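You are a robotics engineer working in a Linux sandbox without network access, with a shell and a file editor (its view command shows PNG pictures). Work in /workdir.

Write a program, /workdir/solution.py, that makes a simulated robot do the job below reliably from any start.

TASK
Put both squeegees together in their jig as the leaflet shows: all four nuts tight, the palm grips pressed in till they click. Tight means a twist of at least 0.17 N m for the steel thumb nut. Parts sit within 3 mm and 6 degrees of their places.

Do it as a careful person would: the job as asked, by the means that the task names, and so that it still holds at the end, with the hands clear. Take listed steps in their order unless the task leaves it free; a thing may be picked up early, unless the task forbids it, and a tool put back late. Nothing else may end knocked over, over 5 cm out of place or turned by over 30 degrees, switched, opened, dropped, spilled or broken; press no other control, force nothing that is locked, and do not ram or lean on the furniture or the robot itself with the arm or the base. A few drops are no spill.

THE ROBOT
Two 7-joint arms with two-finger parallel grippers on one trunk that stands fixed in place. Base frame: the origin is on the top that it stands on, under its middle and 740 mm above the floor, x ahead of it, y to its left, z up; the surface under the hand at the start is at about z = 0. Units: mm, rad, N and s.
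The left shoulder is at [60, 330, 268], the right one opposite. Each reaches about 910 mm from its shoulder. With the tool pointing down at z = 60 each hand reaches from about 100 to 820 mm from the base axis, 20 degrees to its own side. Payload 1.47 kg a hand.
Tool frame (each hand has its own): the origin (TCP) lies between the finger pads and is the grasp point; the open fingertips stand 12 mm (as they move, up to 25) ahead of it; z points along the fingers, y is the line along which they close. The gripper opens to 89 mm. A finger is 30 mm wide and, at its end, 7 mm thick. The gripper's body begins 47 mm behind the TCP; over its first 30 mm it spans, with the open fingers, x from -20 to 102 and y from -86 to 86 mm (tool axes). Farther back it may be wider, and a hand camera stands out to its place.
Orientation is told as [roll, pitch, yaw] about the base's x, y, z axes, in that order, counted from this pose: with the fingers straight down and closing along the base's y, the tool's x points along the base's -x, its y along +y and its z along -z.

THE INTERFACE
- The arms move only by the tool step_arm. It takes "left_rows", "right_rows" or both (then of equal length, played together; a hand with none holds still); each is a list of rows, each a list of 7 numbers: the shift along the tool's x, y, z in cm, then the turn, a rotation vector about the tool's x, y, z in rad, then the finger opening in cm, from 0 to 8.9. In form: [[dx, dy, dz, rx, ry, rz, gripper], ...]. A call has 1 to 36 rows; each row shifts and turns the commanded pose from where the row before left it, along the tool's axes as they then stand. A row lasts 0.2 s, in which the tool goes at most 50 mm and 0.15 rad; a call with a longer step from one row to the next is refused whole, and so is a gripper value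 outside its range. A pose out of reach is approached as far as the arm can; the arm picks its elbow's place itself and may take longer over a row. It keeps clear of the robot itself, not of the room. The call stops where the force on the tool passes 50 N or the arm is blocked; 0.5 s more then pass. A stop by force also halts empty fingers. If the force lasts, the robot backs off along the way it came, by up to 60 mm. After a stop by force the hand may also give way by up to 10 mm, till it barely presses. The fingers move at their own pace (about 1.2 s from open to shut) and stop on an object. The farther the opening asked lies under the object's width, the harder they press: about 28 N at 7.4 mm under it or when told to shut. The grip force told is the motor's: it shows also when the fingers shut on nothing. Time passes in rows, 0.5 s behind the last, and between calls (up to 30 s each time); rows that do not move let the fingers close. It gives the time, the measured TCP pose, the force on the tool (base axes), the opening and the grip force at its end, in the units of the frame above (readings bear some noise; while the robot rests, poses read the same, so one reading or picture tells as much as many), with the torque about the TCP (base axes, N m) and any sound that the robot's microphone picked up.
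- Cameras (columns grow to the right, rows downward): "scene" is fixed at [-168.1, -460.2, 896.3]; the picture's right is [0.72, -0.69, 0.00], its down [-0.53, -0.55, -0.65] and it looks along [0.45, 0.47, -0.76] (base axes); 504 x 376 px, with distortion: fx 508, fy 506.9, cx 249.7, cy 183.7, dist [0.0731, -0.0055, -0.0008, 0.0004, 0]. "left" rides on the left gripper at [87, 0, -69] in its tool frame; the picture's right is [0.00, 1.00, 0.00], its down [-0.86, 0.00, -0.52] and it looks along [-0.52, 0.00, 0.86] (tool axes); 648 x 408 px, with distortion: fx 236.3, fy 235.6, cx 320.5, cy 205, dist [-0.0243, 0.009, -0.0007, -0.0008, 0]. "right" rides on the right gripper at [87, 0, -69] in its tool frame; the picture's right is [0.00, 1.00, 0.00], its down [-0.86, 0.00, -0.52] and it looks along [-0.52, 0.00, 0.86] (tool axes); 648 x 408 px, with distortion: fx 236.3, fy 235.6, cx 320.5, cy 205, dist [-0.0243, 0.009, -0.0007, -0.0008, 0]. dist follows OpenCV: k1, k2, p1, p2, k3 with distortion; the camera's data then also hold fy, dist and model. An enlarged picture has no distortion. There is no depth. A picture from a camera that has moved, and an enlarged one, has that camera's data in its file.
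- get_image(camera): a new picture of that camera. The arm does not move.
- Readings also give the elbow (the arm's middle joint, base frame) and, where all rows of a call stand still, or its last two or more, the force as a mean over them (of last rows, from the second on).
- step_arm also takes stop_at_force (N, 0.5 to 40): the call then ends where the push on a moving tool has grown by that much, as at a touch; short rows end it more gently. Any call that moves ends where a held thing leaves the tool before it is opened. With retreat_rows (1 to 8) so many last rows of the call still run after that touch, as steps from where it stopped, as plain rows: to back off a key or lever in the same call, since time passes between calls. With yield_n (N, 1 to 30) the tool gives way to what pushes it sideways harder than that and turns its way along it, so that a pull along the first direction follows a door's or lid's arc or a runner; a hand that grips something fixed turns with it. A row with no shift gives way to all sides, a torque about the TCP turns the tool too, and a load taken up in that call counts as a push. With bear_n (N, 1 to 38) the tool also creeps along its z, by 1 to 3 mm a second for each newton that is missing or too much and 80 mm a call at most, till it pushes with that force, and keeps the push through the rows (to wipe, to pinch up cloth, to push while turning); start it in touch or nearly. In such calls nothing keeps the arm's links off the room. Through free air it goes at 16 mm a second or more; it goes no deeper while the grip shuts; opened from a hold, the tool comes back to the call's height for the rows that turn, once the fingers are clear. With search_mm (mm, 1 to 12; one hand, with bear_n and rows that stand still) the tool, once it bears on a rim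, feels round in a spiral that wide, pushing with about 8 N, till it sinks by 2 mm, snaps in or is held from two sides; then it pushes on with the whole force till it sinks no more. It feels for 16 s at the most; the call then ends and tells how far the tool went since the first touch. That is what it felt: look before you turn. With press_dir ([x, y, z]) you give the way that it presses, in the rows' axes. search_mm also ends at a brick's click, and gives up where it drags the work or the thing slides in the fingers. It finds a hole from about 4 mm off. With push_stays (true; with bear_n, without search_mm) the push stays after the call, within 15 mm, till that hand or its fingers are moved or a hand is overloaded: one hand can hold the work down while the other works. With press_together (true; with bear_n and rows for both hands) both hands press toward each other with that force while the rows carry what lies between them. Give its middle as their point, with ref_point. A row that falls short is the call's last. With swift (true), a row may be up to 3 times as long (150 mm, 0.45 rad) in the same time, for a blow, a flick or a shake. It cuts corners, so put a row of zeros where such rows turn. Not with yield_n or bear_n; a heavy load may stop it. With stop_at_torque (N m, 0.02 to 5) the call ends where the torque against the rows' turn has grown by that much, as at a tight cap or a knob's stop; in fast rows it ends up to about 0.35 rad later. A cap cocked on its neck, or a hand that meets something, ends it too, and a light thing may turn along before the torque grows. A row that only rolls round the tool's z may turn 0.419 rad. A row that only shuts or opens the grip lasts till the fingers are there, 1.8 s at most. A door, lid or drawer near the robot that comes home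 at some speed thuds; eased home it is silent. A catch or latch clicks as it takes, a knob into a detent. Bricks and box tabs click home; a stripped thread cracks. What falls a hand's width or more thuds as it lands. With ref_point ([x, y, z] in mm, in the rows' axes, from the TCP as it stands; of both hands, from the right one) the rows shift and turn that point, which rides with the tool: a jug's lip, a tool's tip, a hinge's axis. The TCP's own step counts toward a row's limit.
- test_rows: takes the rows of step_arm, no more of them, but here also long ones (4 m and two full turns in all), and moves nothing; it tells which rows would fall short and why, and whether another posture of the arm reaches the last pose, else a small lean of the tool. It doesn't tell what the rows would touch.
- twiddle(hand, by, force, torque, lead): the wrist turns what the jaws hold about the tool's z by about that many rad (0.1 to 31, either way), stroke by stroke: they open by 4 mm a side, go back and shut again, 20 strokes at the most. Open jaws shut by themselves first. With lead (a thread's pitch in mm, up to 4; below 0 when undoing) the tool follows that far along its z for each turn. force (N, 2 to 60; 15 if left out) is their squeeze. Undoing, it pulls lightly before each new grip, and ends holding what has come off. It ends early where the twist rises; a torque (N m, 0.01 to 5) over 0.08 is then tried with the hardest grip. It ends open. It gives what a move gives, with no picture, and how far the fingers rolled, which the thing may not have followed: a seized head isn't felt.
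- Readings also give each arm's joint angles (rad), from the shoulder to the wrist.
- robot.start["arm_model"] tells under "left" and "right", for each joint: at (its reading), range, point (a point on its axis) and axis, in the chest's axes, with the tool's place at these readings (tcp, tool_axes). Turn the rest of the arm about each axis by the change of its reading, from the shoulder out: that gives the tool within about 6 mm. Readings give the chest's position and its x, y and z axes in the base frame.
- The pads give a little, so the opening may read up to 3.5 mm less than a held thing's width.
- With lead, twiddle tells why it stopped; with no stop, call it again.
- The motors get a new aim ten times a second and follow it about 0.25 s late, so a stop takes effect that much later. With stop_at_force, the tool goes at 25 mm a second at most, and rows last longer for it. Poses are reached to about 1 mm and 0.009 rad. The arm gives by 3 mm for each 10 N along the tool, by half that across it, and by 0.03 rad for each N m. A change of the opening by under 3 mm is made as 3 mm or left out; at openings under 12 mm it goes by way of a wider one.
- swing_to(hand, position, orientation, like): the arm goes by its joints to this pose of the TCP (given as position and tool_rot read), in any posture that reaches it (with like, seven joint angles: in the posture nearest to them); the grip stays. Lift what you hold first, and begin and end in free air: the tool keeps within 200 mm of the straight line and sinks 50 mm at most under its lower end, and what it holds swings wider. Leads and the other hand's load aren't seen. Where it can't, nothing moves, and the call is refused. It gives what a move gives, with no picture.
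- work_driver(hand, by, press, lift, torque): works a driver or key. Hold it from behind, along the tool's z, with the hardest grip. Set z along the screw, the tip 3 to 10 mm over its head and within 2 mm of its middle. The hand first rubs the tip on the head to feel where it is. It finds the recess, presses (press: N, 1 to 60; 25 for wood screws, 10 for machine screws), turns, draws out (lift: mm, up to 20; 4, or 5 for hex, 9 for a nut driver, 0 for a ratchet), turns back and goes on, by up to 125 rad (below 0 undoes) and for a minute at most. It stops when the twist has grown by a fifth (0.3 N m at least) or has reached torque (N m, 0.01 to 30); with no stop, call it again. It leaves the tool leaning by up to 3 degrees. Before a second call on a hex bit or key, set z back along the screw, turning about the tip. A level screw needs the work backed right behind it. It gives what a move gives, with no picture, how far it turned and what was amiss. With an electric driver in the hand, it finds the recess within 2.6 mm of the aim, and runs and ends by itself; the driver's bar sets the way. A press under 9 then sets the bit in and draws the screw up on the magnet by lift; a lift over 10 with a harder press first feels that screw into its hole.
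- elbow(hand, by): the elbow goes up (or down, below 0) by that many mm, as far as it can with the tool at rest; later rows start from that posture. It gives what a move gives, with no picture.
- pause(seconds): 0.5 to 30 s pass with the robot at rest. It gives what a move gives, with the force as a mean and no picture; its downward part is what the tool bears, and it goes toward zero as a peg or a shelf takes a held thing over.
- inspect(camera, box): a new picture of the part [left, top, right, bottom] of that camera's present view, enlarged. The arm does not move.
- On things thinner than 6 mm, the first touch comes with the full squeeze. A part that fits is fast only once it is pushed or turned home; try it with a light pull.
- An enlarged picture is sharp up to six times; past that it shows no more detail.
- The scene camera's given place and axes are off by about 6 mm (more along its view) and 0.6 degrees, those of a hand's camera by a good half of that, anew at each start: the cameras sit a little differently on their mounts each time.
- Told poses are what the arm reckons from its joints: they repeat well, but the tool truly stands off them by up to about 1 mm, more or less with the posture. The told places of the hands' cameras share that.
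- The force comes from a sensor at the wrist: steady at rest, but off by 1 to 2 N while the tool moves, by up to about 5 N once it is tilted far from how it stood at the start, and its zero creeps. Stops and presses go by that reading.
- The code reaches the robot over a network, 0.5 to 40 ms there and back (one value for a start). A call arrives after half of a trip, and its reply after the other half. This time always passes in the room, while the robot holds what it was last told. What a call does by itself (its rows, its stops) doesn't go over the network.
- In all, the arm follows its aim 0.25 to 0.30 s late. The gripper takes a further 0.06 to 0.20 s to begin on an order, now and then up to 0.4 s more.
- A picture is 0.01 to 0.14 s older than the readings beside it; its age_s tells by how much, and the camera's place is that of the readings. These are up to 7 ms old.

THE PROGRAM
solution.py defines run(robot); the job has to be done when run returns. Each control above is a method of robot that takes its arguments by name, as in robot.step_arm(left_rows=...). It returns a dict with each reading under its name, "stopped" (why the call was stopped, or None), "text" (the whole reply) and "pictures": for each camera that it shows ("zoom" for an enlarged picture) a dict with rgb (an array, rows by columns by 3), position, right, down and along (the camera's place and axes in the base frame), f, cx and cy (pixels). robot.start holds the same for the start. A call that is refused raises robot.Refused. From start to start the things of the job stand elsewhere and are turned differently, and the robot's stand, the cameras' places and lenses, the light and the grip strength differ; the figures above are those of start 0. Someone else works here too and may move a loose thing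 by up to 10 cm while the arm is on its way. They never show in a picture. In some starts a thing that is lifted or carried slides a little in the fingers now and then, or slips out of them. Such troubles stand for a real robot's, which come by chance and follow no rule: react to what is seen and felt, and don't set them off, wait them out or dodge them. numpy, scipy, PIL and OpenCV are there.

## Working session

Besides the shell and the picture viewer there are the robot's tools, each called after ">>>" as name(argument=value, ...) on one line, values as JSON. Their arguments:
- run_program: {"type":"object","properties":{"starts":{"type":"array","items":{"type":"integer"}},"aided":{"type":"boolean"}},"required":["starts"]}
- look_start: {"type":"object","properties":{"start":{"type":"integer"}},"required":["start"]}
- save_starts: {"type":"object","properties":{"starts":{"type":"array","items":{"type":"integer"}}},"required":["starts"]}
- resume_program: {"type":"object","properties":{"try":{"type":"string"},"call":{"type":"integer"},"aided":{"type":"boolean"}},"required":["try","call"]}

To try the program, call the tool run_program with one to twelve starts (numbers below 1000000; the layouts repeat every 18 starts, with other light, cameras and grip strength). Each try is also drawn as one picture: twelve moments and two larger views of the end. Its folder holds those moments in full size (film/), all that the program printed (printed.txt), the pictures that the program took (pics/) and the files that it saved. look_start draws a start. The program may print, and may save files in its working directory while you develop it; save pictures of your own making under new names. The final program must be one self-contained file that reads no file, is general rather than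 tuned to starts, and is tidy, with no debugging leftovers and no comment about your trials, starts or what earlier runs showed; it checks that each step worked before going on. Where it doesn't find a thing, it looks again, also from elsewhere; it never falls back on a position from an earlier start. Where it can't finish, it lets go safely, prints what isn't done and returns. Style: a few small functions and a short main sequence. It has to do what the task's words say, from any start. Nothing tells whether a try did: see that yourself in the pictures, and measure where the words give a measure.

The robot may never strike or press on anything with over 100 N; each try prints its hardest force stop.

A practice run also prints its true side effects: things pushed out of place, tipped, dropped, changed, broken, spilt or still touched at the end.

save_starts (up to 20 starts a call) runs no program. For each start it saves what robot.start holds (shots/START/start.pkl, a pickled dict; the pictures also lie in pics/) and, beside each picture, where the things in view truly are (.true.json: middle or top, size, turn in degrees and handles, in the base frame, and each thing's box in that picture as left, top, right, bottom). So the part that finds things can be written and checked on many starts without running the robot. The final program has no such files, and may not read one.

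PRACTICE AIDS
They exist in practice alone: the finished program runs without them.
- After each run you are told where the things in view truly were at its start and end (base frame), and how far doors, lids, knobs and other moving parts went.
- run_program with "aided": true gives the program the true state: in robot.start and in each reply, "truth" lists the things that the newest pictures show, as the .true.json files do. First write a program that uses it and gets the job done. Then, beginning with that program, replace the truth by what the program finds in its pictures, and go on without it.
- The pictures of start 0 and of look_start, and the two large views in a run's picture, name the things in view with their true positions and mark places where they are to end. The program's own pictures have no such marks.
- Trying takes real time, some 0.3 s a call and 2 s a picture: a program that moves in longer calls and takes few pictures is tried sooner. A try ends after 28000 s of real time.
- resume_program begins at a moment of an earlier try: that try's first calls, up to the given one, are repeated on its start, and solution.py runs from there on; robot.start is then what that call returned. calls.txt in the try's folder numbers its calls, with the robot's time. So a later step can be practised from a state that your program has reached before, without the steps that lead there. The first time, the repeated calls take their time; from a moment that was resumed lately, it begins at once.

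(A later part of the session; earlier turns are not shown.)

```bash
cd /workdir && ls && cat mk.sh && wc -l src/*
```

```text
base.py
col.py
dev.py
errs007.pkl
geo2.py
geo3.py
geo4.py
geo5.py
geo_fit.py
kin.py
mk.sh
mont.py
pics
runs
shots
show_truth.py
solution.py
src
src_old1
start0
t_collect.py
t_log.py
t_mech.py
t_mech2.py
t_opt.py
t_r12.py
t_side.py
t_slip.py
t_util.py
ti.py
tr.py
ts.py
v
#!/bin/sh
cd /workdir && cat src/a_geom.py src/b_vision.py src/b_models.py src/b_search.py src/c_arm.py src/d_cell.py src/e_plan.py src/f_main.py "$@" > solution.py && python -c "import solution"
   87 src/a_geom.py
  110 src/b_models.py
  123 src/b_search.py
  257 src/b_vision.py
  210 src/c_arm.py
  150 src/d_cell.py
   95 src/e_plan.py
  215 src/f_main.py
 1247 total
```

```bash
cd /workdir && cat src/a_geom.py src/b_vision.py
```

```text
import itertools
from collections import defaultdict, namedtuple

import cv2
import numpy as np
from scipy.optimize import least_squares
from scipy.spatial.transform import Rotation

UP = np.array([0.0, 0.0, 1.0])
FINGERS_DOWN = np.diag([-1.0, 1.0, -1.0])


# ---------------------------------------------------------------- poses (4 x 4, mm)

def spin(vector):
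    return Rotation.from_rotvec(vector).as_matrix()


def turn_of(matrix):
    return Rotation.from_matrix(matrix[:3, :3]).as_rotvec()


def pose(at=(0, 0, 0), axes=None):
    frame = np.eye(4)
    frame[:3, 3] = at
    if axes is not None:
        frame[:3, :3] = axes
    return frame


def flat(at, yaw):
    return pose(at, spin(UP * yaw))


def inv(frame):
    return np.linalg.inv(frame)


def carry(frame, points):
    return np.asarray(points, float) @ frame[:3, :3].T + frame[:3, 3]


def shifted(frame, by):
    return pose(by) @ frame


def at_height(frame, z):
    return shifted(frame, UP * (z - frame[2, 3]))


def nudged(frame, step):
    """The frame shifted by step[:3] and turned about its own origin by step[3:]."""
    return pose(frame[:3, 3] + step[:3], spin(step[3:]) @ frame[:3, :3])


def pose_change(start, end):
    return np.r_[end[:3, 3] - start[:3, 3], turn_of(end @ inv(start))]


def path(poses, step, turn):
    """The poses, with so many between them that none is over step (mm) and turn (rad) from the last."""
    found = [poses[0]]
    for here, goal in zip(poses, poses[1:]):
        change = pose_change(here, goal)
        count = max(1, int(np.ceil(max(np.linalg.norm(change[:3]) / step, np.linalg.norm(change[3:]) / turn))))
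        found += [nudged(here, change * k / count) for k in range(1, count + 1)]
    return found


def unit(vectors):
    return vectors / np.maximum(np.linalg.norm(vectors, axis=-1, keepdims=True), 1e-9)


def wrap(angle):
    return (angle + np.pi) % (2 * np.pi) - np.pi


def lean_and_yaw(axes):
    """Splits axes into a turn about the vertical, followed by a lean (a rotation vector)."""
    lean = unit(np.cross(UP, axes[:3, 2])) * np.arccos(np.clip(axes[2, 2], -1, 1))
    level = spin(-lean) @ axes[:3, :3]
    return lean, np.arctan2(level[1, 0], level[0, 0])


def tool_pose(at, yaw, pitch=0.0):
    """Fingers down, camera looking towards yaw; a pitch above 0 raises the camera's side."""
    return pose(at, spin(UP * yaw) @ spin([0, pitch, 0]) @ FINGERS_DOWN)


# ---------------------------------------------------------------- shapes

class Shape:
    """Points along the edges of a thing, made up of boxes and upright cylinders."""

    def __init__(self):
        self.edges = np.zeros((0, 14))    # point, tangent, the two faces' normals, rounding, weight
        self.boxes = np.zeros((0, 2, 3))
        self.drums = []

    def add(self, points, tangent, face_a, face_b, rounding=0.0, weight=1.0):
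        columns = [np.broadcast_to(v, points.shape) for v in (points, tangent, face_a, face_b)]
        extra = np.broadcast_to([rounding, weight], (len(points), 2))
        self.edges = np.vstack([self.edges, np.hstack(columns + [extra])])
        return self

    def line(self, start, end, face_a, face_b, rounding=0.0, weight=1.0, pitch=3.0):
        start, end = np.array(start, float), np.array(end, float)
        length = np.linalg.norm(end - start)
        count = max(1, int(length / pitch))
        shares = (np.arange(count)[:, None] + 0.5) / count
        return self.add(start + shares * (end - start), (end - start) / length, face_a, face_b, rounding, weight)

    def box(self, low, high, rounding=0.0, weight=1.0, pitch=3.0, foot=0.5):
        self.boxes = np.vstack([self.boxes, [[np.add(low, 0.3 * rounding), np.subtract(high, 0.3 * rounding)]]])
        core = np.array([np.add(low, rounding), np.subtract(high, rounding)])
        for along, i, j in itertools.product(range(3), (0, 1), (0, 1)):
            a, b = [k for k in range(3) if k != along]
            ends = core.copy()
            ends[:, a], ends[:, b] = core[i, a], core[j, b]
            faces = np.eye(3)[a] * (2 * i - 1), np.eye(3)[b] * (2 * j - 1)
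            self.line(*ends, *faces, rounding, weight * (foot if faces[1][2] < 0 else 1), pitch)
        return self

    def ring(self, x, y, z, radius, facing=1, hollow=False, weight=1.0, count=16):
        angle = np.arange(count) * 2 * np.pi / count
        out = np.stack([np.cos(angle), np.sin(angle), 0 * angle], 1)
        side = UP * facing if hollow else out
        return self.add([x, y, z] + radius * out, np.cross(UP, out), UP * facing, side, 0, weight)

    def drum(self, x, y, low, high, radius, weight=1.0):
        self.drums.append((x, y, low, high, radius, weight))
        return self

    def seen_from(self, eye):
        """Points, tangents and weights of the edges that show from eye."""
        point, tangent, face_a, face_b = (self.edges[:, k:k + 3] for k in (0, 3, 6, 9))
        rounding, weight = self.edges[:, 12], self.edges[:, 13]
        ray = unit(eye - point)
        front_a, front_b = (ray * face_a).sum(1) > 0, (ray * face_b).sum(1) > 0
        shown = np.where(rounding > 0, front_a != front_b, front_a | front_b) & (weight > 0)
        out = unit(np.cross(tangent, ray))
        out *= np.sign((out * (face_a + face_b)).sum(1))[:, None]
        found = [np.hstack([point + out * rounding[:, None], tangent, weight[:, None]])[shown]]
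        for x, y, low, high, radius, weight in self.drums:
            side = unit(np.cross(UP, eye - [x, y, 0])) * radius
            found += [[[*([x, y, z] + sign * side), *UP, weight]]
                      for z in np.arange(low + 0.75, high, 1.5) for sign in (-1, 1)]
        found = np.vstack(found)
        found = found[~self.hides(found[:, :3], eye, -0.3)]
        return found[:, :3], found[:, 3:6], found[:, 6]

    def hides(self, points, eye, margin):
        """Which of the points lie behind or within this shape, grown by margin."""
        ray = eye - points
        ray = np.where(np.abs(ray) < 1e-9, 1e-9, ray)
        ends = (self.boxes[None] + [[-margin], [margin]] - points[:, None, None]) / ray[:, None, None]
        enter, leave = ends.min(2).max(2), ends.max(2).min(2)
        hidden = ((leave > np.maximum(enter, 0)) & (enter < 1)).any(1)
        for x, y, low, high, radius, _ in self.drums:
            ends = (np.array([low - margin, high + margin]) - points[:, 2:]) / ray[:, 2:]
            enter, leave = np.maximum(ends.min(1), 0), ends.max(1)
            off = points[:, :2] - [x, y]
            nearest = np.clip(-(off * ray[:, :2]).sum(1) / (ray[:, :2] ** 2).sum(1), enter, leave)
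            gap = np.linalg.norm(off + nearest[:, None] * ray[:, :2], axis=1)
            hidden |= (leave > enter) & (gap < radius + margin)
        return hidden

    def distance(self, points):
        """How far each of the points lies outside of this shape."""
        drums = [[(x - r, y - r, low), (x + r, y + r, high)] for x, y, low, high, r, _ in self.drums]
        low, high = np.array([*self.boxes, *drums]).transpose(1, 0, 2)
        outside = np.maximum(np.maximum(low - points[:, None], points[:, None] - high), 0)
        return np.linalg.norm(outside, axis=2).min(1)


def finger_shape(opening):
    shape, tip = Shape(), tip_reach(opening)
    for sign in (-1, 1):
        for depth, start, end in ((7.5, tip, -50), (17, tip - 18, -50), (34, tip - 42, -70)):
            near, far = sorted((sign * opening / 2, sign * (opening / 2 + depth)))
            shape.box((-15, near, end), (15, far, start), weight=0, pitch=99)
    return shape.box((-20, -86, -120), (36, 86, -44), weight=0, pitch=99)


# ---------------------------------------------------------------- fitting shapes to pictures

def camera_frame(picture):
    axes = np.array([picture["right"], picture["down"], picture["along"]]).T
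    return pose(picture["position"], Rotation.from_matrix(axes).as_matrix())


class View:
    """A picture, the place of its camera, and the things (shape, pose) that block the sight."""

    def __init__(self, picture, mount_error, tool, screens):
        self.rgb = picture["rgb"]
        self.f, self.middle = picture["f"], np.array([picture["cx"], picture["cy"]])
        self.told = camera_frame(picture)
        self.camera = self.told @ mount_error
        self.tool, self.screens = tool, screens
        self.tones = cv2.GaussianBlur(self.rgb.astype(np.float32) + 20, (0, 0), 1.0)

    def project(self, points):
        local = carry(inv(self.camera), points)
        return local[..., :2] / np.maximum(local[..., 2:], 1) * self.f + self.middle

    def shows(self, points, others=()):
        pixel = self.project(points)
        shown = ((pixel > 3) & (pixel < np.array(self.rgb.shape[1::-1]) - 4)).all(1)
        for shape, frame in [*self.screens, *others]:
            shown &= ~shape.hides(carry(inv(frame), points), carry(inv(frame), self.camera[:3, 3]), 1.0)
        return shown

    def sample(self, image, pixels):
        return cv2.remap(image, pixels.astype(np.float32), None, cv2.INTER_LINEAR, borderMode=cv2.BORDER_REPLICATE)


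STEPS = 20


def edge_profiles(shape, frame, view, span, others):
    """For each shown edge point: its place, the direction across it, and how edge-like the
    picture is at offsets from -span to span (mm) in that direction."""
    eye = view.camera[:3, 3]
    points, tangents, weights = shape.seen_from(carry(inv(frame), eye))
    points, tangents = carry(frame, points), tangents @ frame[:3, :3].T
    across = np.cross(tangents, unit(points - eye))
    keep = view.shows(points, others) & (np.linalg.norm(across, axis=1) > 0.3)
    points, tangents, weights, across = points[keep], tangents[keep], weights[keep], unit(across[keep])
    if len(points) == 0:
        return points, across, weights, np.zeros((0, 2 * STEPS + 1))
    pixel = view.project(points)
    along, normal = view.project(points + tangents) - pixel, view.project(points + across) - pixel
    scale = np.linalg.norm(normal, axis=1)[:, None, None]
    centres = pixel[:, None] + np.linspace(-span, span, 2 * STEPS + 1)[:, None] * normal[:, None]
    half = normal[:, None] / scale * np.maximum(1.0, scale * span / STEPS * 0.7)
    change = sum(view.sample(view.tones, centres + k * along[:, None] + half)
                 - view.sample(view.tones, centres + k * along[:, None] - half) for k in (-0.6, -0.2, 0.2, 0.6)) / 4
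    change /= view.sample(view.tones, centres).mean(1, keepdims=True)
    grey = change.mean(2)
    strength = np.sqrt(grey ** 2 + 4 * ((change - grey[..., None]) ** 2).mean(2))
    return points, across, weights, strength


def gather(shape, frame, views, span, others):
    """Edge profiles of all views, with how each point moves across its edge as the pose changes."""
    found = [edge_profiles(shape, frame, view, span, others) for view in views]
    points, across, weights, strength = (np.concatenate(column) for column in zip(*found))
    slopes = np.hstack([across, np.cross(points - frame[:3, 3], across)])
    owner = np.concatenate([np.full(len(item[0]), k) for k, item in enumerate(found)])
    return points, slopes, weights, strength, owner


def crests(strength, span, width):
    """The offset of the edge that each point is drawn to, and how clear that edge is (0 to 1)."""
    offsets = np.linspace(-span, span, 2 * STEPS + 1)
    before, here, after = strength[:, :-2], strength[:, 1:-1], strength[:, 2:]
    clear = clearness(strength)[:, 1:-1] * (here >= before) * (here > after)
    best = (clear * np.sqrt(here) / (1 + (offsets[1:-1] / width) ** 2)).argmax(1)
    before, here, after, clear = (v[np.arange(len(best)), best] for v in (before, here, after, clear))
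    fine = 0.5 * (before - after) / np.minimum(before - 2 * here + after, -1e-9)
    return offsets[best + 1] + np.clip(fine, -1, 1) * span / STEPS, clear


def clearness(strength):
    floor = 0.012 + 2 * np.percentile(strength, 25)
    return strength ** 2 / (strength ** 2 + floor ** 2)


def slide(shape, frame, views, reach, moves, others):
    """The best of a grid of mixes of three moves, none of which shifts an edge by more than reach (mm)."""
    points, slopes, weights, strength, _ = gather(shape, frame, views, 2 * reach, others)
    if len(points) < 8:
        return frame
    moves = moves * np.minimum(1, reach / (np.abs(slopes @ moves).max(0) + 1e-9))
    grid = np.array(list(itertools.product(np.linspace(-1, 1, 13), repeat=3)))
    index = np.clip(np.rint(slopes @ moves @ grid.T / (2 * reach) * STEPS) + STEPS, 0, 2 * STEPS).astype(int)
    merit = clearness(strength) + np.sqrt(strength / np.maximum(strength.max(1, keepdims=True), 0.05))
    total = weights @ np.take_along_axis(merit, index, 1) * (1 - 0.005 * (grid ** 2).sum(1))
    return nudged(frame, moves @ grid[total.argmax()])


def fit(shape, frame, views, reach, play, others=(), axes=np.eye(3)):
    """Fits a shape to the edges in the views, from a pose that is within reach (mm) of the true one.
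    play is the doubt about that pose along and about the axes (mm, rad). Returns the pose and the
    share of its edges that were found."""
    prior, moves = frame, np.kron(np.eye(2), axes) * play
    loose = np.array(play) > [1, 1, 1, 0.04, 0.04, 0.04]
    searches = [free for free in ([0, 1, 5], [0, 1, 2], [2, 3, 4]) if loose[free].all()] or [[0, 2, 4]]
    while reach > 1.5:
        for free in searches:
            frame = slide(shape, frame, views, reach, 2 * moves[:, free], others)
        reach /= 2
    stiffness = inv(moves @ moves.T)
    pixel = np.mean([np.linalg.norm(frame[:3, 3] - view.camera[:3, 3]) / view.f for view in views])
    score = 0.0
    for width in (2.0, 1.5, 1.0, 0.7, 0.5, 0.4, 0.3, 0.3):
        width = max(width, 0.8 * pixel)
        points, slopes, weights, strength, _ = gather(shape, frame, views, 2 * width + 1, others)
        if len(points) < 8:
            return frame, 0.0
        offset, clear = crests(strength, 2 * width + 1, width)
        trust = weights * clear / (1 + (offset / width) ** 2) ** 2 / (4 * width) ** 2
        pull = slopes.T @ (trust * offset) - stiffness @ pose_change(prior, frame)
        frame = nudged(frame, np.linalg.solve((slopes.T * trust) @ slopes + stiffness, pull))
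        score = np.average(clear / (1 + (offset / (2 * width)) ** 4), weights=weights)
    return frame, score


def lying_play(height, tilt):
    """The play of a thing that lies somewhere, with this doubt about its height and its tilt."""
    return 30, 30, height, tilt, tilt, 0.2


def calibrate(shape, frame, views):
    """How the camera truly sits on its mount, from several views of one level box.
    Returns that error, the box's pose, and the share of its edges that were found."""
    corners = np.array(list(itertools.product(*shape.boxes[0].T)))
    fits = [fit(shape, frame, [view], 12, lying_play(6, 0.01))[0] for view in views]
    seen = [carry(inv(view.camera) @ found, corners) for view, found in zip(views, fits)]

    def unpack(x):
        return pose(x[:3], spin(x[3:6] / 100)), nudged(frame, np.r_[x[6:9], 0, 0, x[9] / 100])

    def misses(x):
        error, place = unpack(x)
        return np.r_[np.ravel([carry(view.told @ error, points) - carry(place, corners)
                               for view, points in zip(views, seen)]), 2 * x[3:6], 0.2 * x[:3]]

    error, frame = unpack(least_squares(misses, np.zeros(10), loss="soft_l1").x)
    stiffness = 4 * np.diag(np.array([4, 4, 4, 0.005, 0.005, 0.005, *lying_play(30, 2e-5)]) ** -2)
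    for width in (2, 1.5, 1, 0.7, 0.5, 0.4, 0.3, 0.3):
        for view in views:
            view.camera = view.told @ error
        points, slopes, weights, strength, owner = gather(shape, frame, views, 2 * width + 1, ())
        offset, clear = crests(strength, 2 * width + 1, width)
        cameras, across = np.array([view.camera for view in views])[owner], slopes[:, :3]
        moves = across, np.cross(points - cameras[:, :3, 3], across)
        slopes = np.hstack([-np.einsum("ni,nij->nj", move, cameras[:, :3, :3]) for move in moves] + [slopes])
        trust = weights * clear / (1 + (offset / width) ** 2) ** 2
        pull = slopes.T @ (trust * offset) - stiffness @ np.r_[error[:3, 3], turn_of(error), np.zeros(6)]
        step = np.linalg.solve((slopes.T * trust) @ slopes + stiffness, pull)
        error, frame = error @ pose(step[:3], spin(step[3:6])), nudged(frame, step[6:])
    return error, frame, np.average(clear / (1 + (offset / 0.6) ** 4), weights=weights)
```

```bash
cd /workdir && cat src/b_models.py src/b_search.py
```

```text
# ---------------------------------------------------------------- the things of the job
# Each thing's frame lies in the middle of its underside, x along it, y towards its back.

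LENGTHS = {"short": 140, "long": 200}
POCKET_Y = {"short": -53.2, "long": 68.8}
JIG_TOP, LIP, BLOCK, RIM, STUD_TIP = 18.0, 7.0, 22.0, 25.8, 34.0
STUD_Y, SOCKET_Y = -23.5, 17.1
NUT_HEIGHT = 18.0


def stud_xs(length):
    return -0.3 * length, 0.3 * length


def holder_shape(length):
    shape = Shape().box((-length / 2, -7.5, 0), (length / 2, 37.5, BLOCK), rounding=3)
    shape.box((-length / 2, -37.5, 0), (length / 2, -4, LIP), rounding=1)
    shape.box((-43.5, SOCKET_Y - 16.5, BLOCK), (43.5, SOCKET_Y + 16.5, RIM), weight=0.6, foot=0.3)
    mouth = [(40.4 * x, SOCKET_Y + 13.4 * y, RIM) for x, y in ((-1, -1), (1, -1), (1, 1), (-1, 1))]
    for k in range(4):
        shape.line(mouth[k - 1], mouth[k], UP, UP, weight=0.6)
    for x in stud_xs(length):
        shape.drum(x, STUD_Y, LIP, STUD_TIP - 1.5, 2.9, weight=0.6)
        shape.ring(x, STUD_Y, STUD_TIP, 2.0, hollow=True, weight=0.6, count=10)
    return shape


def plate_shape(length, width, height, hole_y):
    shape = Shape().box((-length / 2, -width / 2, 0), (length / 2, width / 2, height))
    for x in stud_xs(length):
        shape.ring(x, hole_y, height, 3.3, hollow=True, weight=2)
    return shape


def jig_shape():
    shape = Shape().box((-115, -125, 0), (115, 125, JIG_TOP), rounding=0.8, pitch=6, foot=0.2)
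    for size, y in POCKET_Y.items():
        x = LENGTHS[size] / 2 + 6
        shape.box((-x, y - 43.5, JIG_TOP), (x, y + 43.5, JIG_TOP + 5), pitch=4, foot=1)
    return shape


def nut_shape():
    shape = Shape().drum(0, 0, 6, NUT_HEIGHT, 11.5).drum(0, 0, 0, 6, 8.4)
    for z, radius, facing, count in ((NUT_HEIGHT, 11.3, 1, 48), (6, 11.3, -1, 48), (0, 8.2, -1, 32)):
        shape.ring(0, 0, z, radius, facing, count=count, weight=1 if facing > 0 else 0.6)
    shape.ring(0, 0, NUT_HEIGHT, 3.3, hollow=True, weight=2, count=24)
    return shape.ring(0, 0, 0, 3.3, facing=-1, hollow=True, weight=2, count=24)


def leaflet_shape():
    """The room that the leaning leaflet takes up, with a margin."""
    shape = Shape()
    for z in range(0, 265, 30):
        shape.box((-225, 0.5 * z - 30, z), (225, 190, z + 40), weight=0, pitch=999)
    return shape


class Kind:
    """A kind of thing. hold is where the fingertips take it: y, height, and its width there.
    clear is the least share of its edges that pictures of it have to show."""

    def __init__(self, name, shape, size, colour, hold=None, reversible=False, clear=0.55):
        self.name, self.shape, self.size, self.colour = name, shape, np.array(size, float), colour
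        self.hold, self.reversible, self.clear = hold, reversible, clear

    def middle(self, frame):
        return carry(frame, UP * self.size[2] / 2)

    def corners(self, frame, margin=0.0):
        low = self.size * [-0.5, -0.5, 0] - margin
        return carry(frame, list(itertools.product(*zip(low, low + self.size + 2 * margin))))


class Thing:
    """Where a thing of some kind lies, or seems to lie."""

    def __init__(self, kind, frame, score=1.0):
        self.kind, self.frame, self.score = kind, frame, score

    def middle(self):
        return self.kind.middle(self.frame)

    def corners(self, margin=0.0):
        return self.kind.corners(self.frame, margin)

    def solid(self):
        return self.kind.shape, self.frame

    def covers(self, other, margin=4.0):
        """Whether the other's middle lies within this one's outline."""
        return (np.abs(carry(inv(self.frame), other.middle())[:2]) < self.kind.size[:2] / 2 + margin).all()


LEAFLET = Kind("leaflet", leaflet_shape(), (420, 30, 0), "grey")
JIG = Kind("jig", jig_shape(), (230, 250, 23), "blue", clear=0.45)
NUT = Kind("thumb nut", nut_shape(), (24, 24, NUT_HEIGHT), "grey", (0, 8.5, 23), clear=0.68)
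PALM_GRIP = Kind("palm grip", Shape().box((-40, -13, 0), (40, 13, 16), rounding=1.2, pitch=2),
                 (80, 26, 16), "grey", (0, 7.5, 26), reversible=True, clear=0.68)
HOLDERS = {size: Kind(f"{size} holder", holder_shape(length), (length, 75, STUD_TIP), "grey", (15, 8.5, 45))
           for size, length in LENGTHS.items()}
RUBBERS = {size: Kind(f"{colour} rubber", plate_shape(LENGTHS[size], 48, 9, 9), (LENGTHS[size], 48, 9), colour,
                      (0, 2.0, 48))
           for size, colour in (("short", "orange"), ("long", "green"))}
STRIPS = {size: Kind(f"{size} clamp strip", plate_shape(length, 26, 8, 0), (length, 26, 8), "grey", (0, 2.0, 26),
                     reversible=True)
          for size, length in LENGTHS.items()}
KINDS = [JIG, *HOLDERS.values(), *RUBBERS.values(), *STRIPS.values(), PALM_GRIP, NUT]


# ---------------------------------------------------------------- finding things by colour and outline

CELL = 2.0


def colour_maps(view):
    """How far each pixel is of each colour, told against the warm tone of the wood."""
    red, green, blue = np.log(cv2.GaussianBlur(view.rgb.astype(np.float32), (0, 0), 1.0) + 8).transpose(2, 0, 1)
    cool, leafy = blue - red, green - (red + blue) / 2
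    woody = cool[(cool > -0.9) & (cool < 0) & (np.abs(leafy - 0.04) < 0.07)]
    cool = cool - (np.percentile(woody, 20) + 0.03 if woody.size > 0.05 * cool.size else -0.45)
    above = lambda value, limit, soft=0.16: np.clip((value - limit) / soft + 0.5, 0, 1).astype(np.float32)
    return {"grey": above(cool, 0.2) * above(-cool, -0.75) * above(-leafy, -0.25),
            "blue": above(cool, 0.72),
            "green": above(leafy, 0.33) * above(cool, 0.0),
            "orange": above(-cool, 0.28) * above(leafy, 0.04, 0.05)}


def plan_view(views, middle, radius, height):
    """The colour maps as seen from above, on a square grid at this height, averaged over the views."""
    ticks = np.arange(-radius, radius + 1, CELL)
    points = np.stack([*np.meshgrid(middle[0] + ticks, middle[1] + ticks), np.full((len(ticks),) * 2, height)], -1)
    coarse = points[::4, ::4]
    count = np.full(points.shape[:2], 0.01, np.float32)
    sums = defaultdict(lambda: np.full_like(count, 0.0035))
    for view in views:
        shown = view.shows(coarse.reshape(-1, 3)).reshape(coarse.shape[:2])
        shown = np.kron(shown, np.ones((4, 4), bool))[:len(ticks), :len(ticks)]
        pixels = view.project(points)
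        count += shown
        for name, image in colour_maps(view).items():
            sums[name] += shown * view.sample(image, pixels)
    return {name: image / count for name, image in sums.items()}


def outline_match(image, length, width, open_back):
    """For each cell: how well a filled rectangle that lies along the rows there stands out."""
    def mean(dx, dy, size_x, size_y):
        blurred = cv2.blur(image, (int(size_x / CELL) | 1, int(size_y / CELL) | 1))
        return np.roll(blurred, (-round(dy / CELL), -round(dx / CELL)), (0, 1))
    ends = [mean(s * (length / 2 - 5), 0, 6, width - 6) for s in (-1, 1)]
    inside = (mean(0, 0, length - 4, width - 4) + np.minimum(*ends)) / 2
    around = [mean(s * (length / 2 + 8), 0, 8, width) for s in (-1, 1)]
    around += [mean(0, s * (width / 2 + 8), length, 8) for s in ((-1,) if open_back else (-1, 1))]
    return inside - 0.6 * np.mean(around, 0) - 0.4 * np.max(around, 0)


def search(views, kinds, middle, radius, height=20.0):
    """Things of these kinds that seem to lie around middle, the likeliest first."""
    maps = plan_view(views, middle, radius, height)
    found = []
    for kind in kinds:
        image = maps[kind.colour]
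        length, width = (20, 20) if kind is NUT else kind.size[:2]
        centre, size = (len(image) - 1) / 2, image.shape
        best, yaws = np.zeros(size, np.float32), np.zeros(size)
        for degrees in np.arange(*((-130, -50) if kind is LEAFLET else (0, 180)), 900 / length):
            turn = cv2.getRotationMatrix2D((centre, centre), degrees, 1)
            match = outline_match(cv2.warpAffine(image, turn, size), length, width, kind is LEAFLET)
            match = cv2.warpAffine(match, turn, size, flags=cv2.WARP_INVERSE_MAP | cv2.INTER_LINEAR)
            yaws[match > best] = np.radians(degrees)
            best = np.maximum(best, match)
        while best.max() > 0.35:
            row, column = np.unravel_index(best.argmax(), size)
            at = [*(middle[:2] + (np.array([column, row]) - centre) * CELL), height - min(0.7 * kind.size[2], 13)]
            found.append(Thing(kind, flat(at, yaws[row, column]), float(best.max())))
            cv2.circle(best, (int(column), int(row)), int(max(width, length / 2) / CELL), 0, -1)
    return sorted(found, key=lambda thing: -thing.score)


def postures(kind, rough):
    """The ways in which a thing that shows at this rough pose may lie."""
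    if kind is NUT:
        turns = [np.eye(3), spin([np.pi, 0, 0])] + [spin(UP * k * np.pi / 4) @ spin([np.pi / 2, 0, 0]) for k in range(8)]
        return [pose(NUT.middle(rough), axes) @ pose(-UP * NUT_HEIGHT / 2) for axes in turns]
    if kind is PALM_GRIP:
        tilts = (0, 0, 0), (0, -0.2, 0), (0, 0.2, 0), (-0.35, 0, 0), (0.35, 0, 0)
        return [rough @ pose(UP * 8, spin(tilt)) @ pose(-UP * 8) for tilt in tilts]
    count = 4 if kind is JIG else 1 if kind.reversible else 2
    return [rough @ flat([0, 0, 0], 2 * np.pi * k / count) for k in range(count)]


def levelled(kind, frame):
    """The pose without the tilts that are too slight to be told from pictures. A nut's y is made level."""
    if kind is NUT:
        slant = np.arccos(np.clip(frame[2, 2], -1, 1))
        square = np.round(slant / (np.pi / 2)) * np.pi / 2
        yaw, lean = np.arctan2(frame[1, 2], frame[0, 2]), [0, square if abs(slant - square) < 0.15 else slant, 0]
    else:
        lean, yaw = lean_and_yaw(frame)
        lean = lean @ spin(UP * yaw)
        lean *= np.abs(lean) * kind.size[[1, 0, 2]] / 2 > 1.5
    return pose(kind.middle(frame), spin(UP * yaw) @ spin(lean)) @ pose(-UP * kind.size[2] / 2)


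def identify(kind, rough, views, others):
    """The exact pose of a thing near this rough one, and how well it fits the views."""
    tries = [fit(kind.shape, guess, views, 7, lying_play(7, 0.1), others) for guess in postures(kind, rough)]
    tries = sorted(tries, key=lambda found: -found[1])[:3]
    tries = [fit(kind.shape, frame, views, 2, lying_play(4, 0.1), others) for frame, _ in tries]
    frame, score = max(tries, key=lambda found: found[1])
    return Thing(kind, levelled(kind, frame), score)


def search_near(guess, views, doubt, height=20.0):
    """What the colours show of this kind of thing within doubt (mm) of the guess, the likeliest first."""
    middle = guess.middle()
    found = search(views, [guess.kind], middle, doubt + np.hypot(*guess.kind.size[:2]) / 2 + 20, height)
    return [thing for thing in found if np.linalg.norm(thing.middle()[:2] - middle[:2]) < doubt]


def recognise(guess, views, doubt, others):
    """The thing that two close views show near the guess, by its colour and its edges, or None."""
    found = []
    for height in (20, 12, 30, 42, 54):
        for rough in search_near(guess, views, doubt, height)[:1]:
            if rough.score > 0.62 or guess.kind is JIG:
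                found.append(identify(guess.kind, rough.frame, views, others))
        if any(thing.score > guess.kind.clear + 0.12 for thing in found):
            break
    return max((thing for thing in found if thing.score > guess.kind.clear), key=lambda t: t.score, default=None)
```

```bash
cd /workdir && cat src/c_arm.py src/d_cell.py
```

```text
# ---------------------------------------------------------------- arms

WRIST = -247.0          # where the wrist bends, along the tool's z
TRAVEL_HEIGHT = 108.0   # of the TCP: the hand and its load pass over all parts


class Trouble(Exception):
    """A step did not work out."""


def tip_reach(opening):
    """How far the fingertips stand ahead of the TCP."""
    return np.sqrt(55.0 ** 2 - (opening / 2 - 9) ** 2) - 29.8


def raised(tool):
    return at_height(tool, max(tool[2, 3], TRAVEL_HEIGHT))


def hand_balls(opening):
    """Balls (x, y, z, radius) that stand for the fingers, the hand, its camera and the wrist."""
    tip, half = tip_reach(opening), opening / 2
    finger = [(x, half + y, tip - z, 0) for x in (-15, -5, 5, 15) for y in (1, 7) for z in (0, 10)]
    finger += [(0, half + 6, tip - 32, 14), (0, half + 32, -48, 22)]
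    hand = [(0, 0, -95, 56), (55, 0, -95, 26), (90, 0, -85, 26), (0, 0, -170, 45), (0, 0, WRIST, 124)]
    return np.array([*finger, *np.multiply(finger, [1, -1, 1, 1]), *hand])


class Arm:
    """One arm. aim is its commanded pose, tool the measured one, load the thing that it holds,
    in the tool's frame."""

    def __init__(self, robot, side):
        self.robot, self.side = robot, side
        self.sign = 1 if side == "left" else -1
        self.shoulder = np.array(robot.start["arm_model"][side]["point"][0][:2])
        self.heard_click = False
        self.read(robot.start)
        self.aim, self.opening, self.load = self.tool, 89.0, None
        self.lens = robot.start["pictures"][side]
        self.told_mount, self.mount_error = inv(self.tool) @ camera_frame(self.lens), np.eye(4)
        self.rest = tool_pose([220, self.sign * 600, 330], np.pi)

    def read(self, reply):
        axes = Rotation.from_euler("xyz", reply[f"{self.side}_tool_rot"]).as_matrix() @ FINGERS_DOWN
        self.tool = pose(reply[f"{self.side}_position"], axes)
        self.width = reply[f"{self.side}_width"]
        self.joints = reply[f"{self.side}_joint angles"]
        sounds = reply.get("text", "").partition("heard")[2].partition("\n")[0]
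        self.heard_click |= "snap" in sounds or "click" in sounds
        return reply

    def rows(self, poses, step, turn):
        """The rows that lead from the present aim through the poses."""
        poses = path([self.aim, *poses], step, turn)
        steps = [inv(here) @ goal for here, goal in zip(poses, poses[1:])]
        return [np.r_[step[:3, 3] / 10, turn_of(step), self.opening / 10].tolist() for step in steps]

    def still(self, count=1):
        return [[0.0] * 6 + [self.opening / 10]] * count

    def send(self, rows, **options):
        """Plays the rows, and tells why they were stopped, if they were."""
        stopped = self.read(self.robot.step_arm(**{f"{self.side}_rows": rows}, **options))["stopped"]
        if self.load and not self.holds(self.load.kind):
            self.aim = self.tool
            raise Trouble(f"the {self.load.kind.name} slipped out of the fingers")
        return stopped

    def holds(self, kind):
        return abs(self.width - kind.hold[2]) < 4

    def move(self, *poses):
        """Goes through the poses in free air. Once at rest, the reading corrects the known aim."""
        rows = self.rows(poses, 45, 0.14) + self.still(3)
        for first in range(0, len(rows), 36):
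            stopped = self.send(rows[first:first + 36])
            if stopped:
                self.aim = self.tool
                raise Trouble(f"the {self.side} arm was stopped: {stopped}")
        miss = pose_change(poses[-1], self.tool)
        far_off = np.linalg.norm(miss[:3]) > 2 or np.linalg.norm(miss[3:]) > 0.015
        self.aim = nudged(poses[-1], miss * (1 if far_off else np.repeat([0.7, 0.5], 3)))

    def home_in(self, goal):
        """Goes to goal as exactly as the joints allow."""
        for _ in range(4):
            self.move(goal)
            miss = pose_change(goal, self.tool)
            if np.linalg.norm(miss[:2]) < 0.4 and abs(miss[5]) < 0.006:
                return
        if np.linalg.norm(miss[:3]) > 2.5:
            raise Trouble(f"the {self.side} arm falls short of its goal")

    def lower_to(self, height, step=2.0):
        """Goes straight down to this height, or till it touches. Tells whether it touched."""
        goal = at_height(self.aim, height)
        rows = self.rows([goal], max(step, (self.aim[2, 3] - height) / 32), 1)
        touched = bool(self.send(rows + self.still(2), stop_at_force=5))
        self.aim = at_height(goal, self.tool[2, 3]) if touched else goal
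        return touched

    def rise(self):
        if self.aim[2, 3] < TRAVEL_HEIGHT - 3:
            self.move(raised(self.aim))

    def press(self, force, seconds, **options):
        """Bears straight down. Returns the robot's report of how that ended."""
        stopped = self.send(self.still(int(seconds * 5)), bear_n=force, press_dir=(-self.aim[2, :3]).tolist(), **options)
        self.aim = pose(self.tool[:3, 3], self.aim[:3, :3])
        return stopped or ""

    def twist(self, by, torque):
        """Screws on what stands between the fingers. Returns the robot's report of why it stopped."""
        stopped = self.read(self.robot.twiddle(hand=self.side, by=by, lead=1.0, torque=torque))["stopped"]
        self.aim, self.opening = self.tool, self.width
        return stopped or ""

    def grip(self, opening):
        if opening != self.opening:
            self.opening = float(opening)
            self.send(self.still())

    def let_go(self):
        width, self.load = self.load.kind.hold[2], None
        self.grip(width + 7)

    def bearing(self, point):
        x, y = point[:2] - self.shoulder
        return np.arctan2(y, x)

    def outward(self, tool):
        """The yaw at which the camera is on the far side of the hand, when it stands at this pose."""
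        return self.bearing(carry(tool, [0, 0, -150])) + np.pi

    def wrist_turn(self, tool):
        """About the angle of the last joint at this pose."""
        return wrap(lean_and_yaw(tool[:3, :3] @ FINGERS_DOWN)[1] - self.outward(tool))

    def effort(self, tool):
        """How awkward this pose is for the arm: infinite where it is surely out of reach."""
        radius = np.linalg.norm(carry(tool, [0, 0, WRIST])[:2] - self.shoulder)
        return ((radius - 410) / 210) ** 4 + (self.wrist_turn(tool) / 2) ** 2 if 165 < radius < 725 else np.inf

    def routes(self, start, goal):
        """Ways from start to goal that skirt the arm's own base and keep the wrist in its range:
        first straight ones, then some that stay near the robot."""
        joint, turn = self.sign * self.joints[6], self.wrist_turn(goal)
        turns = [turn] + [turn - np.sign(turn) * 2 * np.pi] * int(abs(turn) > 2.4)
        leans = [lean_and_yaw(frame[:3, :3] @ FINGERS_DOWN)[0] for frame in (start, goal)]
        radii = [np.linalg.norm(frame[:2, 3] - self.shoulder) for frame in (start, goal)]
        for farthest, turn in itertools.product((np.inf, 340), turns):
            yaws = self.outward(start) + joint + wrap(self.wrist_turn(start) - joint), self.outward(goal) + turn
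            count = int(max(np.linalg.norm(goal[:3, 3] - start[:3, 3]) / 130, abs(yaws[1] - yaws[0]) / 0.8)) + 1
            poses = []
            for share in np.arange(1, count) / count:
                mix = lambda a, b: a + (b - a) * share
                at = np.minimum(mix(start[:3, 3], goal[:3, 3]), [farthest, np.inf, np.inf])
                out = at[:2] - self.shoulder
                at[:2] = self.shoulder + unit(out) * max(np.linalg.norm(out), min(260, mix(*radii) + 60))
                poses.append(pose(at, spin(mix(*leans)) @ spin(UP * mix(*yaws)) @ FINGERS_DOWN))
            yield [start, *poses, goal]

    def reaches(self, poses):
        try:
            reply = self.robot.test_rows(**{f"{self.side}_rows": self.rows(poses, 1000, 1.5)})
        except self.robot.Refused:
            return False
        return "fall short" not in reply["text"]

    def balls(self):
        """Balls that stand for the hand and what it holds, in the tool's frame."""
        if not self.load:
            return hand_balls(self.width)
        return np.vstack([hand_balls(self.width), np.c_[self.load.corners(), np.zeros(8)]])

    def stance(self, point, distance, turn, pitch):
        """The pose from which the camera sees the point at this distance, clear of the fingers."""
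        tool = tool_pose([0, 0, 0], self.bearing(point) + np.pi + turn, pitch)
        sight = self.told_mount[:3, 3] + distance * np.array([-np.sin(0.3), 0, np.cos(0.3)])
        return shifted(tool, point - carry(tool, sight))

    def view(self, points=None):
        """An enlarged picture from the hand's camera that takes in these points."""
        whole = np.array(self.lens["rgb"].shape[1::-1])
        middle, share = whole * [0.5, 0.33], 0.33
        if points is not None:
            local = carry(inv(self.tool @ self.told_mount @ self.mount_error), points)
            pixels = local[:, :2] / np.maximum(local[:, 2:], 1) * self.lens["f"] + [self.lens["cx"], self.lens["cy"]]
            low, high = np.clip([pixels.min(0), pixels.max(0)], 0, whole)
            middle, share = (low + high) / 2, max(((high - low) / whole).max() / 2, 1 / 12)
        middle = np.clip(middle, share * whole, (1 - share) * whole)
        box = np.rint([*(middle - share * whole), *(middle + share * whole)]).astype(int).tolist()
        picture = self.robot.inspect(camera=self.side, box=box)["pictures"]["zoom"]
        tool = camera_frame(picture) @ inv(self.told_mount)
        view = View(picture, self.mount_error, tool, [(finger_shape(self.width), tool)])
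        if self.load:
            self.watch_load(view)
            view.screens.append((self.load.kind.shape, tool @ self.load.frame))
        return view

    def watch_load(self, view):
        """Finds in the view how the load sits between the fingers, in which it may have slid."""
        shape, frame, axes = self.load.kind.shape, view.tool @ self.load.frame, view.tool[:3, :3]
        kept = fit(shape, frame, [view], 2, (2, 1.0, 0.5, 0.001, 0.004, 0.004), axes=axes)
        slid = fit(shape, frame, [view], 8, (6, 1.0, 4, 0.001, 0.15, 0.004), axes=axes)
        frame, self.load.score = slid if slid[1] > kept[1] + 0.05 else kept
        self.load.frame = inv(view.tool) @ frame


# ---------------------------------------------------------------- the two arms and what they know of the table

def gap(balls, tool, things):
    """The least distance between the balls of a hand at this pose and the things."""
    middles = carry(tool, balls[:, :3])
    return min([(thing.kind.shape.distance(carry(inv(thing.frame), middles)) - balls[:, 3]).min()
                for thing in things], default=np.inf)


class Cell:
    def __init__(self, robot):
        self.arms = [Arm(robot, "left"), Arm(robot, "right")]
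        self.busy = None      # the arm that is not at rest
        self.guesses = []     # where loose things seem to lie
        self.leaflet = []
        self.assembly = []    # the jig, then the parts that are in their places
        self.surveys = 0

    def solids(self):
        return [thing.solid() for thing in self.assembly]

    def use(self, arm):
        """Sends the other arm out of the way."""
        if self.busy and self.busy is not arm:
            self.go(self.busy, self.busy.rest)
        self.busy = arm

    def way(self, arm, goal, then=()):
        """A clear way to goal, from which the poses in 'then' are in reach as well, or None."""
        self.use(arm)
        for way in arm.routes(raised(arm.aim), raised(goal)):
            poses = path([*way, goal, *then], 30, 0.2)[1:]
            if all(gap(arm.balls(), tool, self.leaflet) > 0 for tool in poses) and arm.reaches([*way, goal, *then]):
                return [*way, goal]
        return None

    def visit(self, arm, goal, then=()):
        """Goes to goal if there is a way. Tells whether there was."""
        way = arm.effort(goal) < np.inf and self.way(arm, goal, then)
        if way:
            arm.move(*way)
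        return bool(way)

    def go(self, arm, goal):
        if not self.visit(arm, goal):
            raise Trouble(f"the {arm.side} arm finds no clear way")

    def get_ready(self):
        """Looks over the table, and measures how the hands' cameras sit on their mounts."""
        for arm in self.arms:
            arm.move(at_height(arm.aim, 340))
        for arm in self.arms:
            self.go(arm, arm.rest)
        self.survey()
        for arm in self.arms:
            while not self.calibrate(arm):
                if self.surveys > 3:
                    raise Trouble("no rubber is to be seen")
                self.survey()
        self.survey()

    def survey(self):
        """Looks over the whole table, each time from other places, for where things seem to lie."""
        x, y = ((250, 0), (250, 0), (330, 70), (290, -70))[self.surveys % 4]
        self.surveys += 1
        views = []
        for arm, side, pitch in itertools.product(self.arms, (570, 130), (0, 0.55)):
            if self.visit(arm, tool_pose([x, arm.sign * (side + y), 330], np.pi, pitch)):
                views.append(arm.view())
        middle = np.array([300, 0])
        self.leaflet = search(views, [LEAFLET], middle, 900, 0)[:1] or self.leaflet
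        self.guesses = search(views, KINDS, middle, 900)
        for thing in self.assembly:
            self.explain(thing)

    def explain(self, thing):
        """Forgets the guesses that were this thing, or a part of it."""
        self.guesses = [guess for guess in self.guesses if guess.kind.colour != thing.kind.colour
                        or not (thing.covers(guess) or guess.covers(thing))]

    def likeliest(self, kind):
        return sorted((guess for guess in self.guesses if guess.kind is kind), key=lambda guess: -guess.score)

    def calibrate(self, arm):
        """Looks at a rubber from all round. Tells whether that gave the place of the arm's camera."""
        rubbers = [guess for kind in RUBBERS.values() for guess in self.likeliest(kind)[:1]]
        for guess in sorted(rubbers, key=lambda thing: arm.effort(arm.stance(thing.middle(), 200, 0, 0))):
            stances = [arm.stance(guess.middle(), *how) for how in (
                (200, -2.3, 0), (230, -1.5, 0.45), (200, -0.4, -0.3), (260, 0.4, 0), (220, 1.5, 0.45), (220, 2.3, -0.3))]
            views = [arm.view(guess.corners(25)) for tool in stances if self.visit(arm, tool)]
            for rough in search_near(guess, views, 25)[:1] if len(views) > 3 else []:
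                box = Shape().box(*rough.kind.shape.boxes[0])
                error, _, score = calibrate(box, rough.frame, views)
                if score > 0.45:
                    arm.mount_error = error
                    return True
        return False

    def look(self, thing, doubt):
        """Two views, from either side, of a thing and of doubt (mm) around it."""
        arms = [arm for arm in self.arms if arm.load] or self.arms
        distance = max(190, 1.2 * thing.kind.size[0], 2.5 * doubt)
        stances = [(arm, arm.stance(thing.middle(), distance, turn, pitch), -4 * pitch + 0.5 * (arm is not self.busy))
                   for arm in arms for turn in (0, -0.8, 0.8, -1.6, 1.6) for pitch in (0, -0.3, -0.55)]
        for arm, tool, _ in sorted(stances, key=lambda stance: stance[0].effort(stance[1]) + stance[2]):
            sides = [raised(tool @ pose([0, y, 0])) for y in (-50, 50)]
            if self.visit(arm, sides[0], sides[1:]):
                first = arm.view(thing.corners(doubt + 5))
                arm.move(sides[1])
                return [first, arm.view(thing.corners(doubt + 5))]
        return []

    def examine(self, guess, others):
        views = self.look(guess, 22)
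        return recognise(guess, views, 22, others) if views else None

    def locate(self, guess, others):
        """The thing that was guessed at, where it seemed to lie or some way from there, or None."""
        thing = self.examine(guess, others)
        if thing is None:
            near = search_near(guess, self.look(guess, 130), 130)
            near = [rough for rough in near if not any(part.covers(rough) for part in self.assembly[1:]
                                                       if part.kind.colour == rough.kind.colour)]
            thing = self.examine(near[0], others) if near else None
        return thing

    def find(self, kind):
        """A loose thing of this kind, seen from close by."""
        for attempt in range(4):
            if attempt:
                self.survey()
            for guess in self.likeliest(kind)[:3]:
                self.guesses.remove(guess)
                thing = self.locate(guess, self.solids())
                if thing:
                    self.explain(thing)
                    return thing
        raise Trouble(f"no {kind.name} is to be seen")

    def follow_jig(self):
        """Finds the jig again, in case it was moved, and its parts with it."""
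        jig = self.assembly[0]
        found = self.locate(jig, ())
        if found is None:
            raise Trouble("the jig is not to be seen")
        change = found.frame @ inv(jig.frame)
        for thing in self.assembly:
            thing.frame = change @ thing.frame
```

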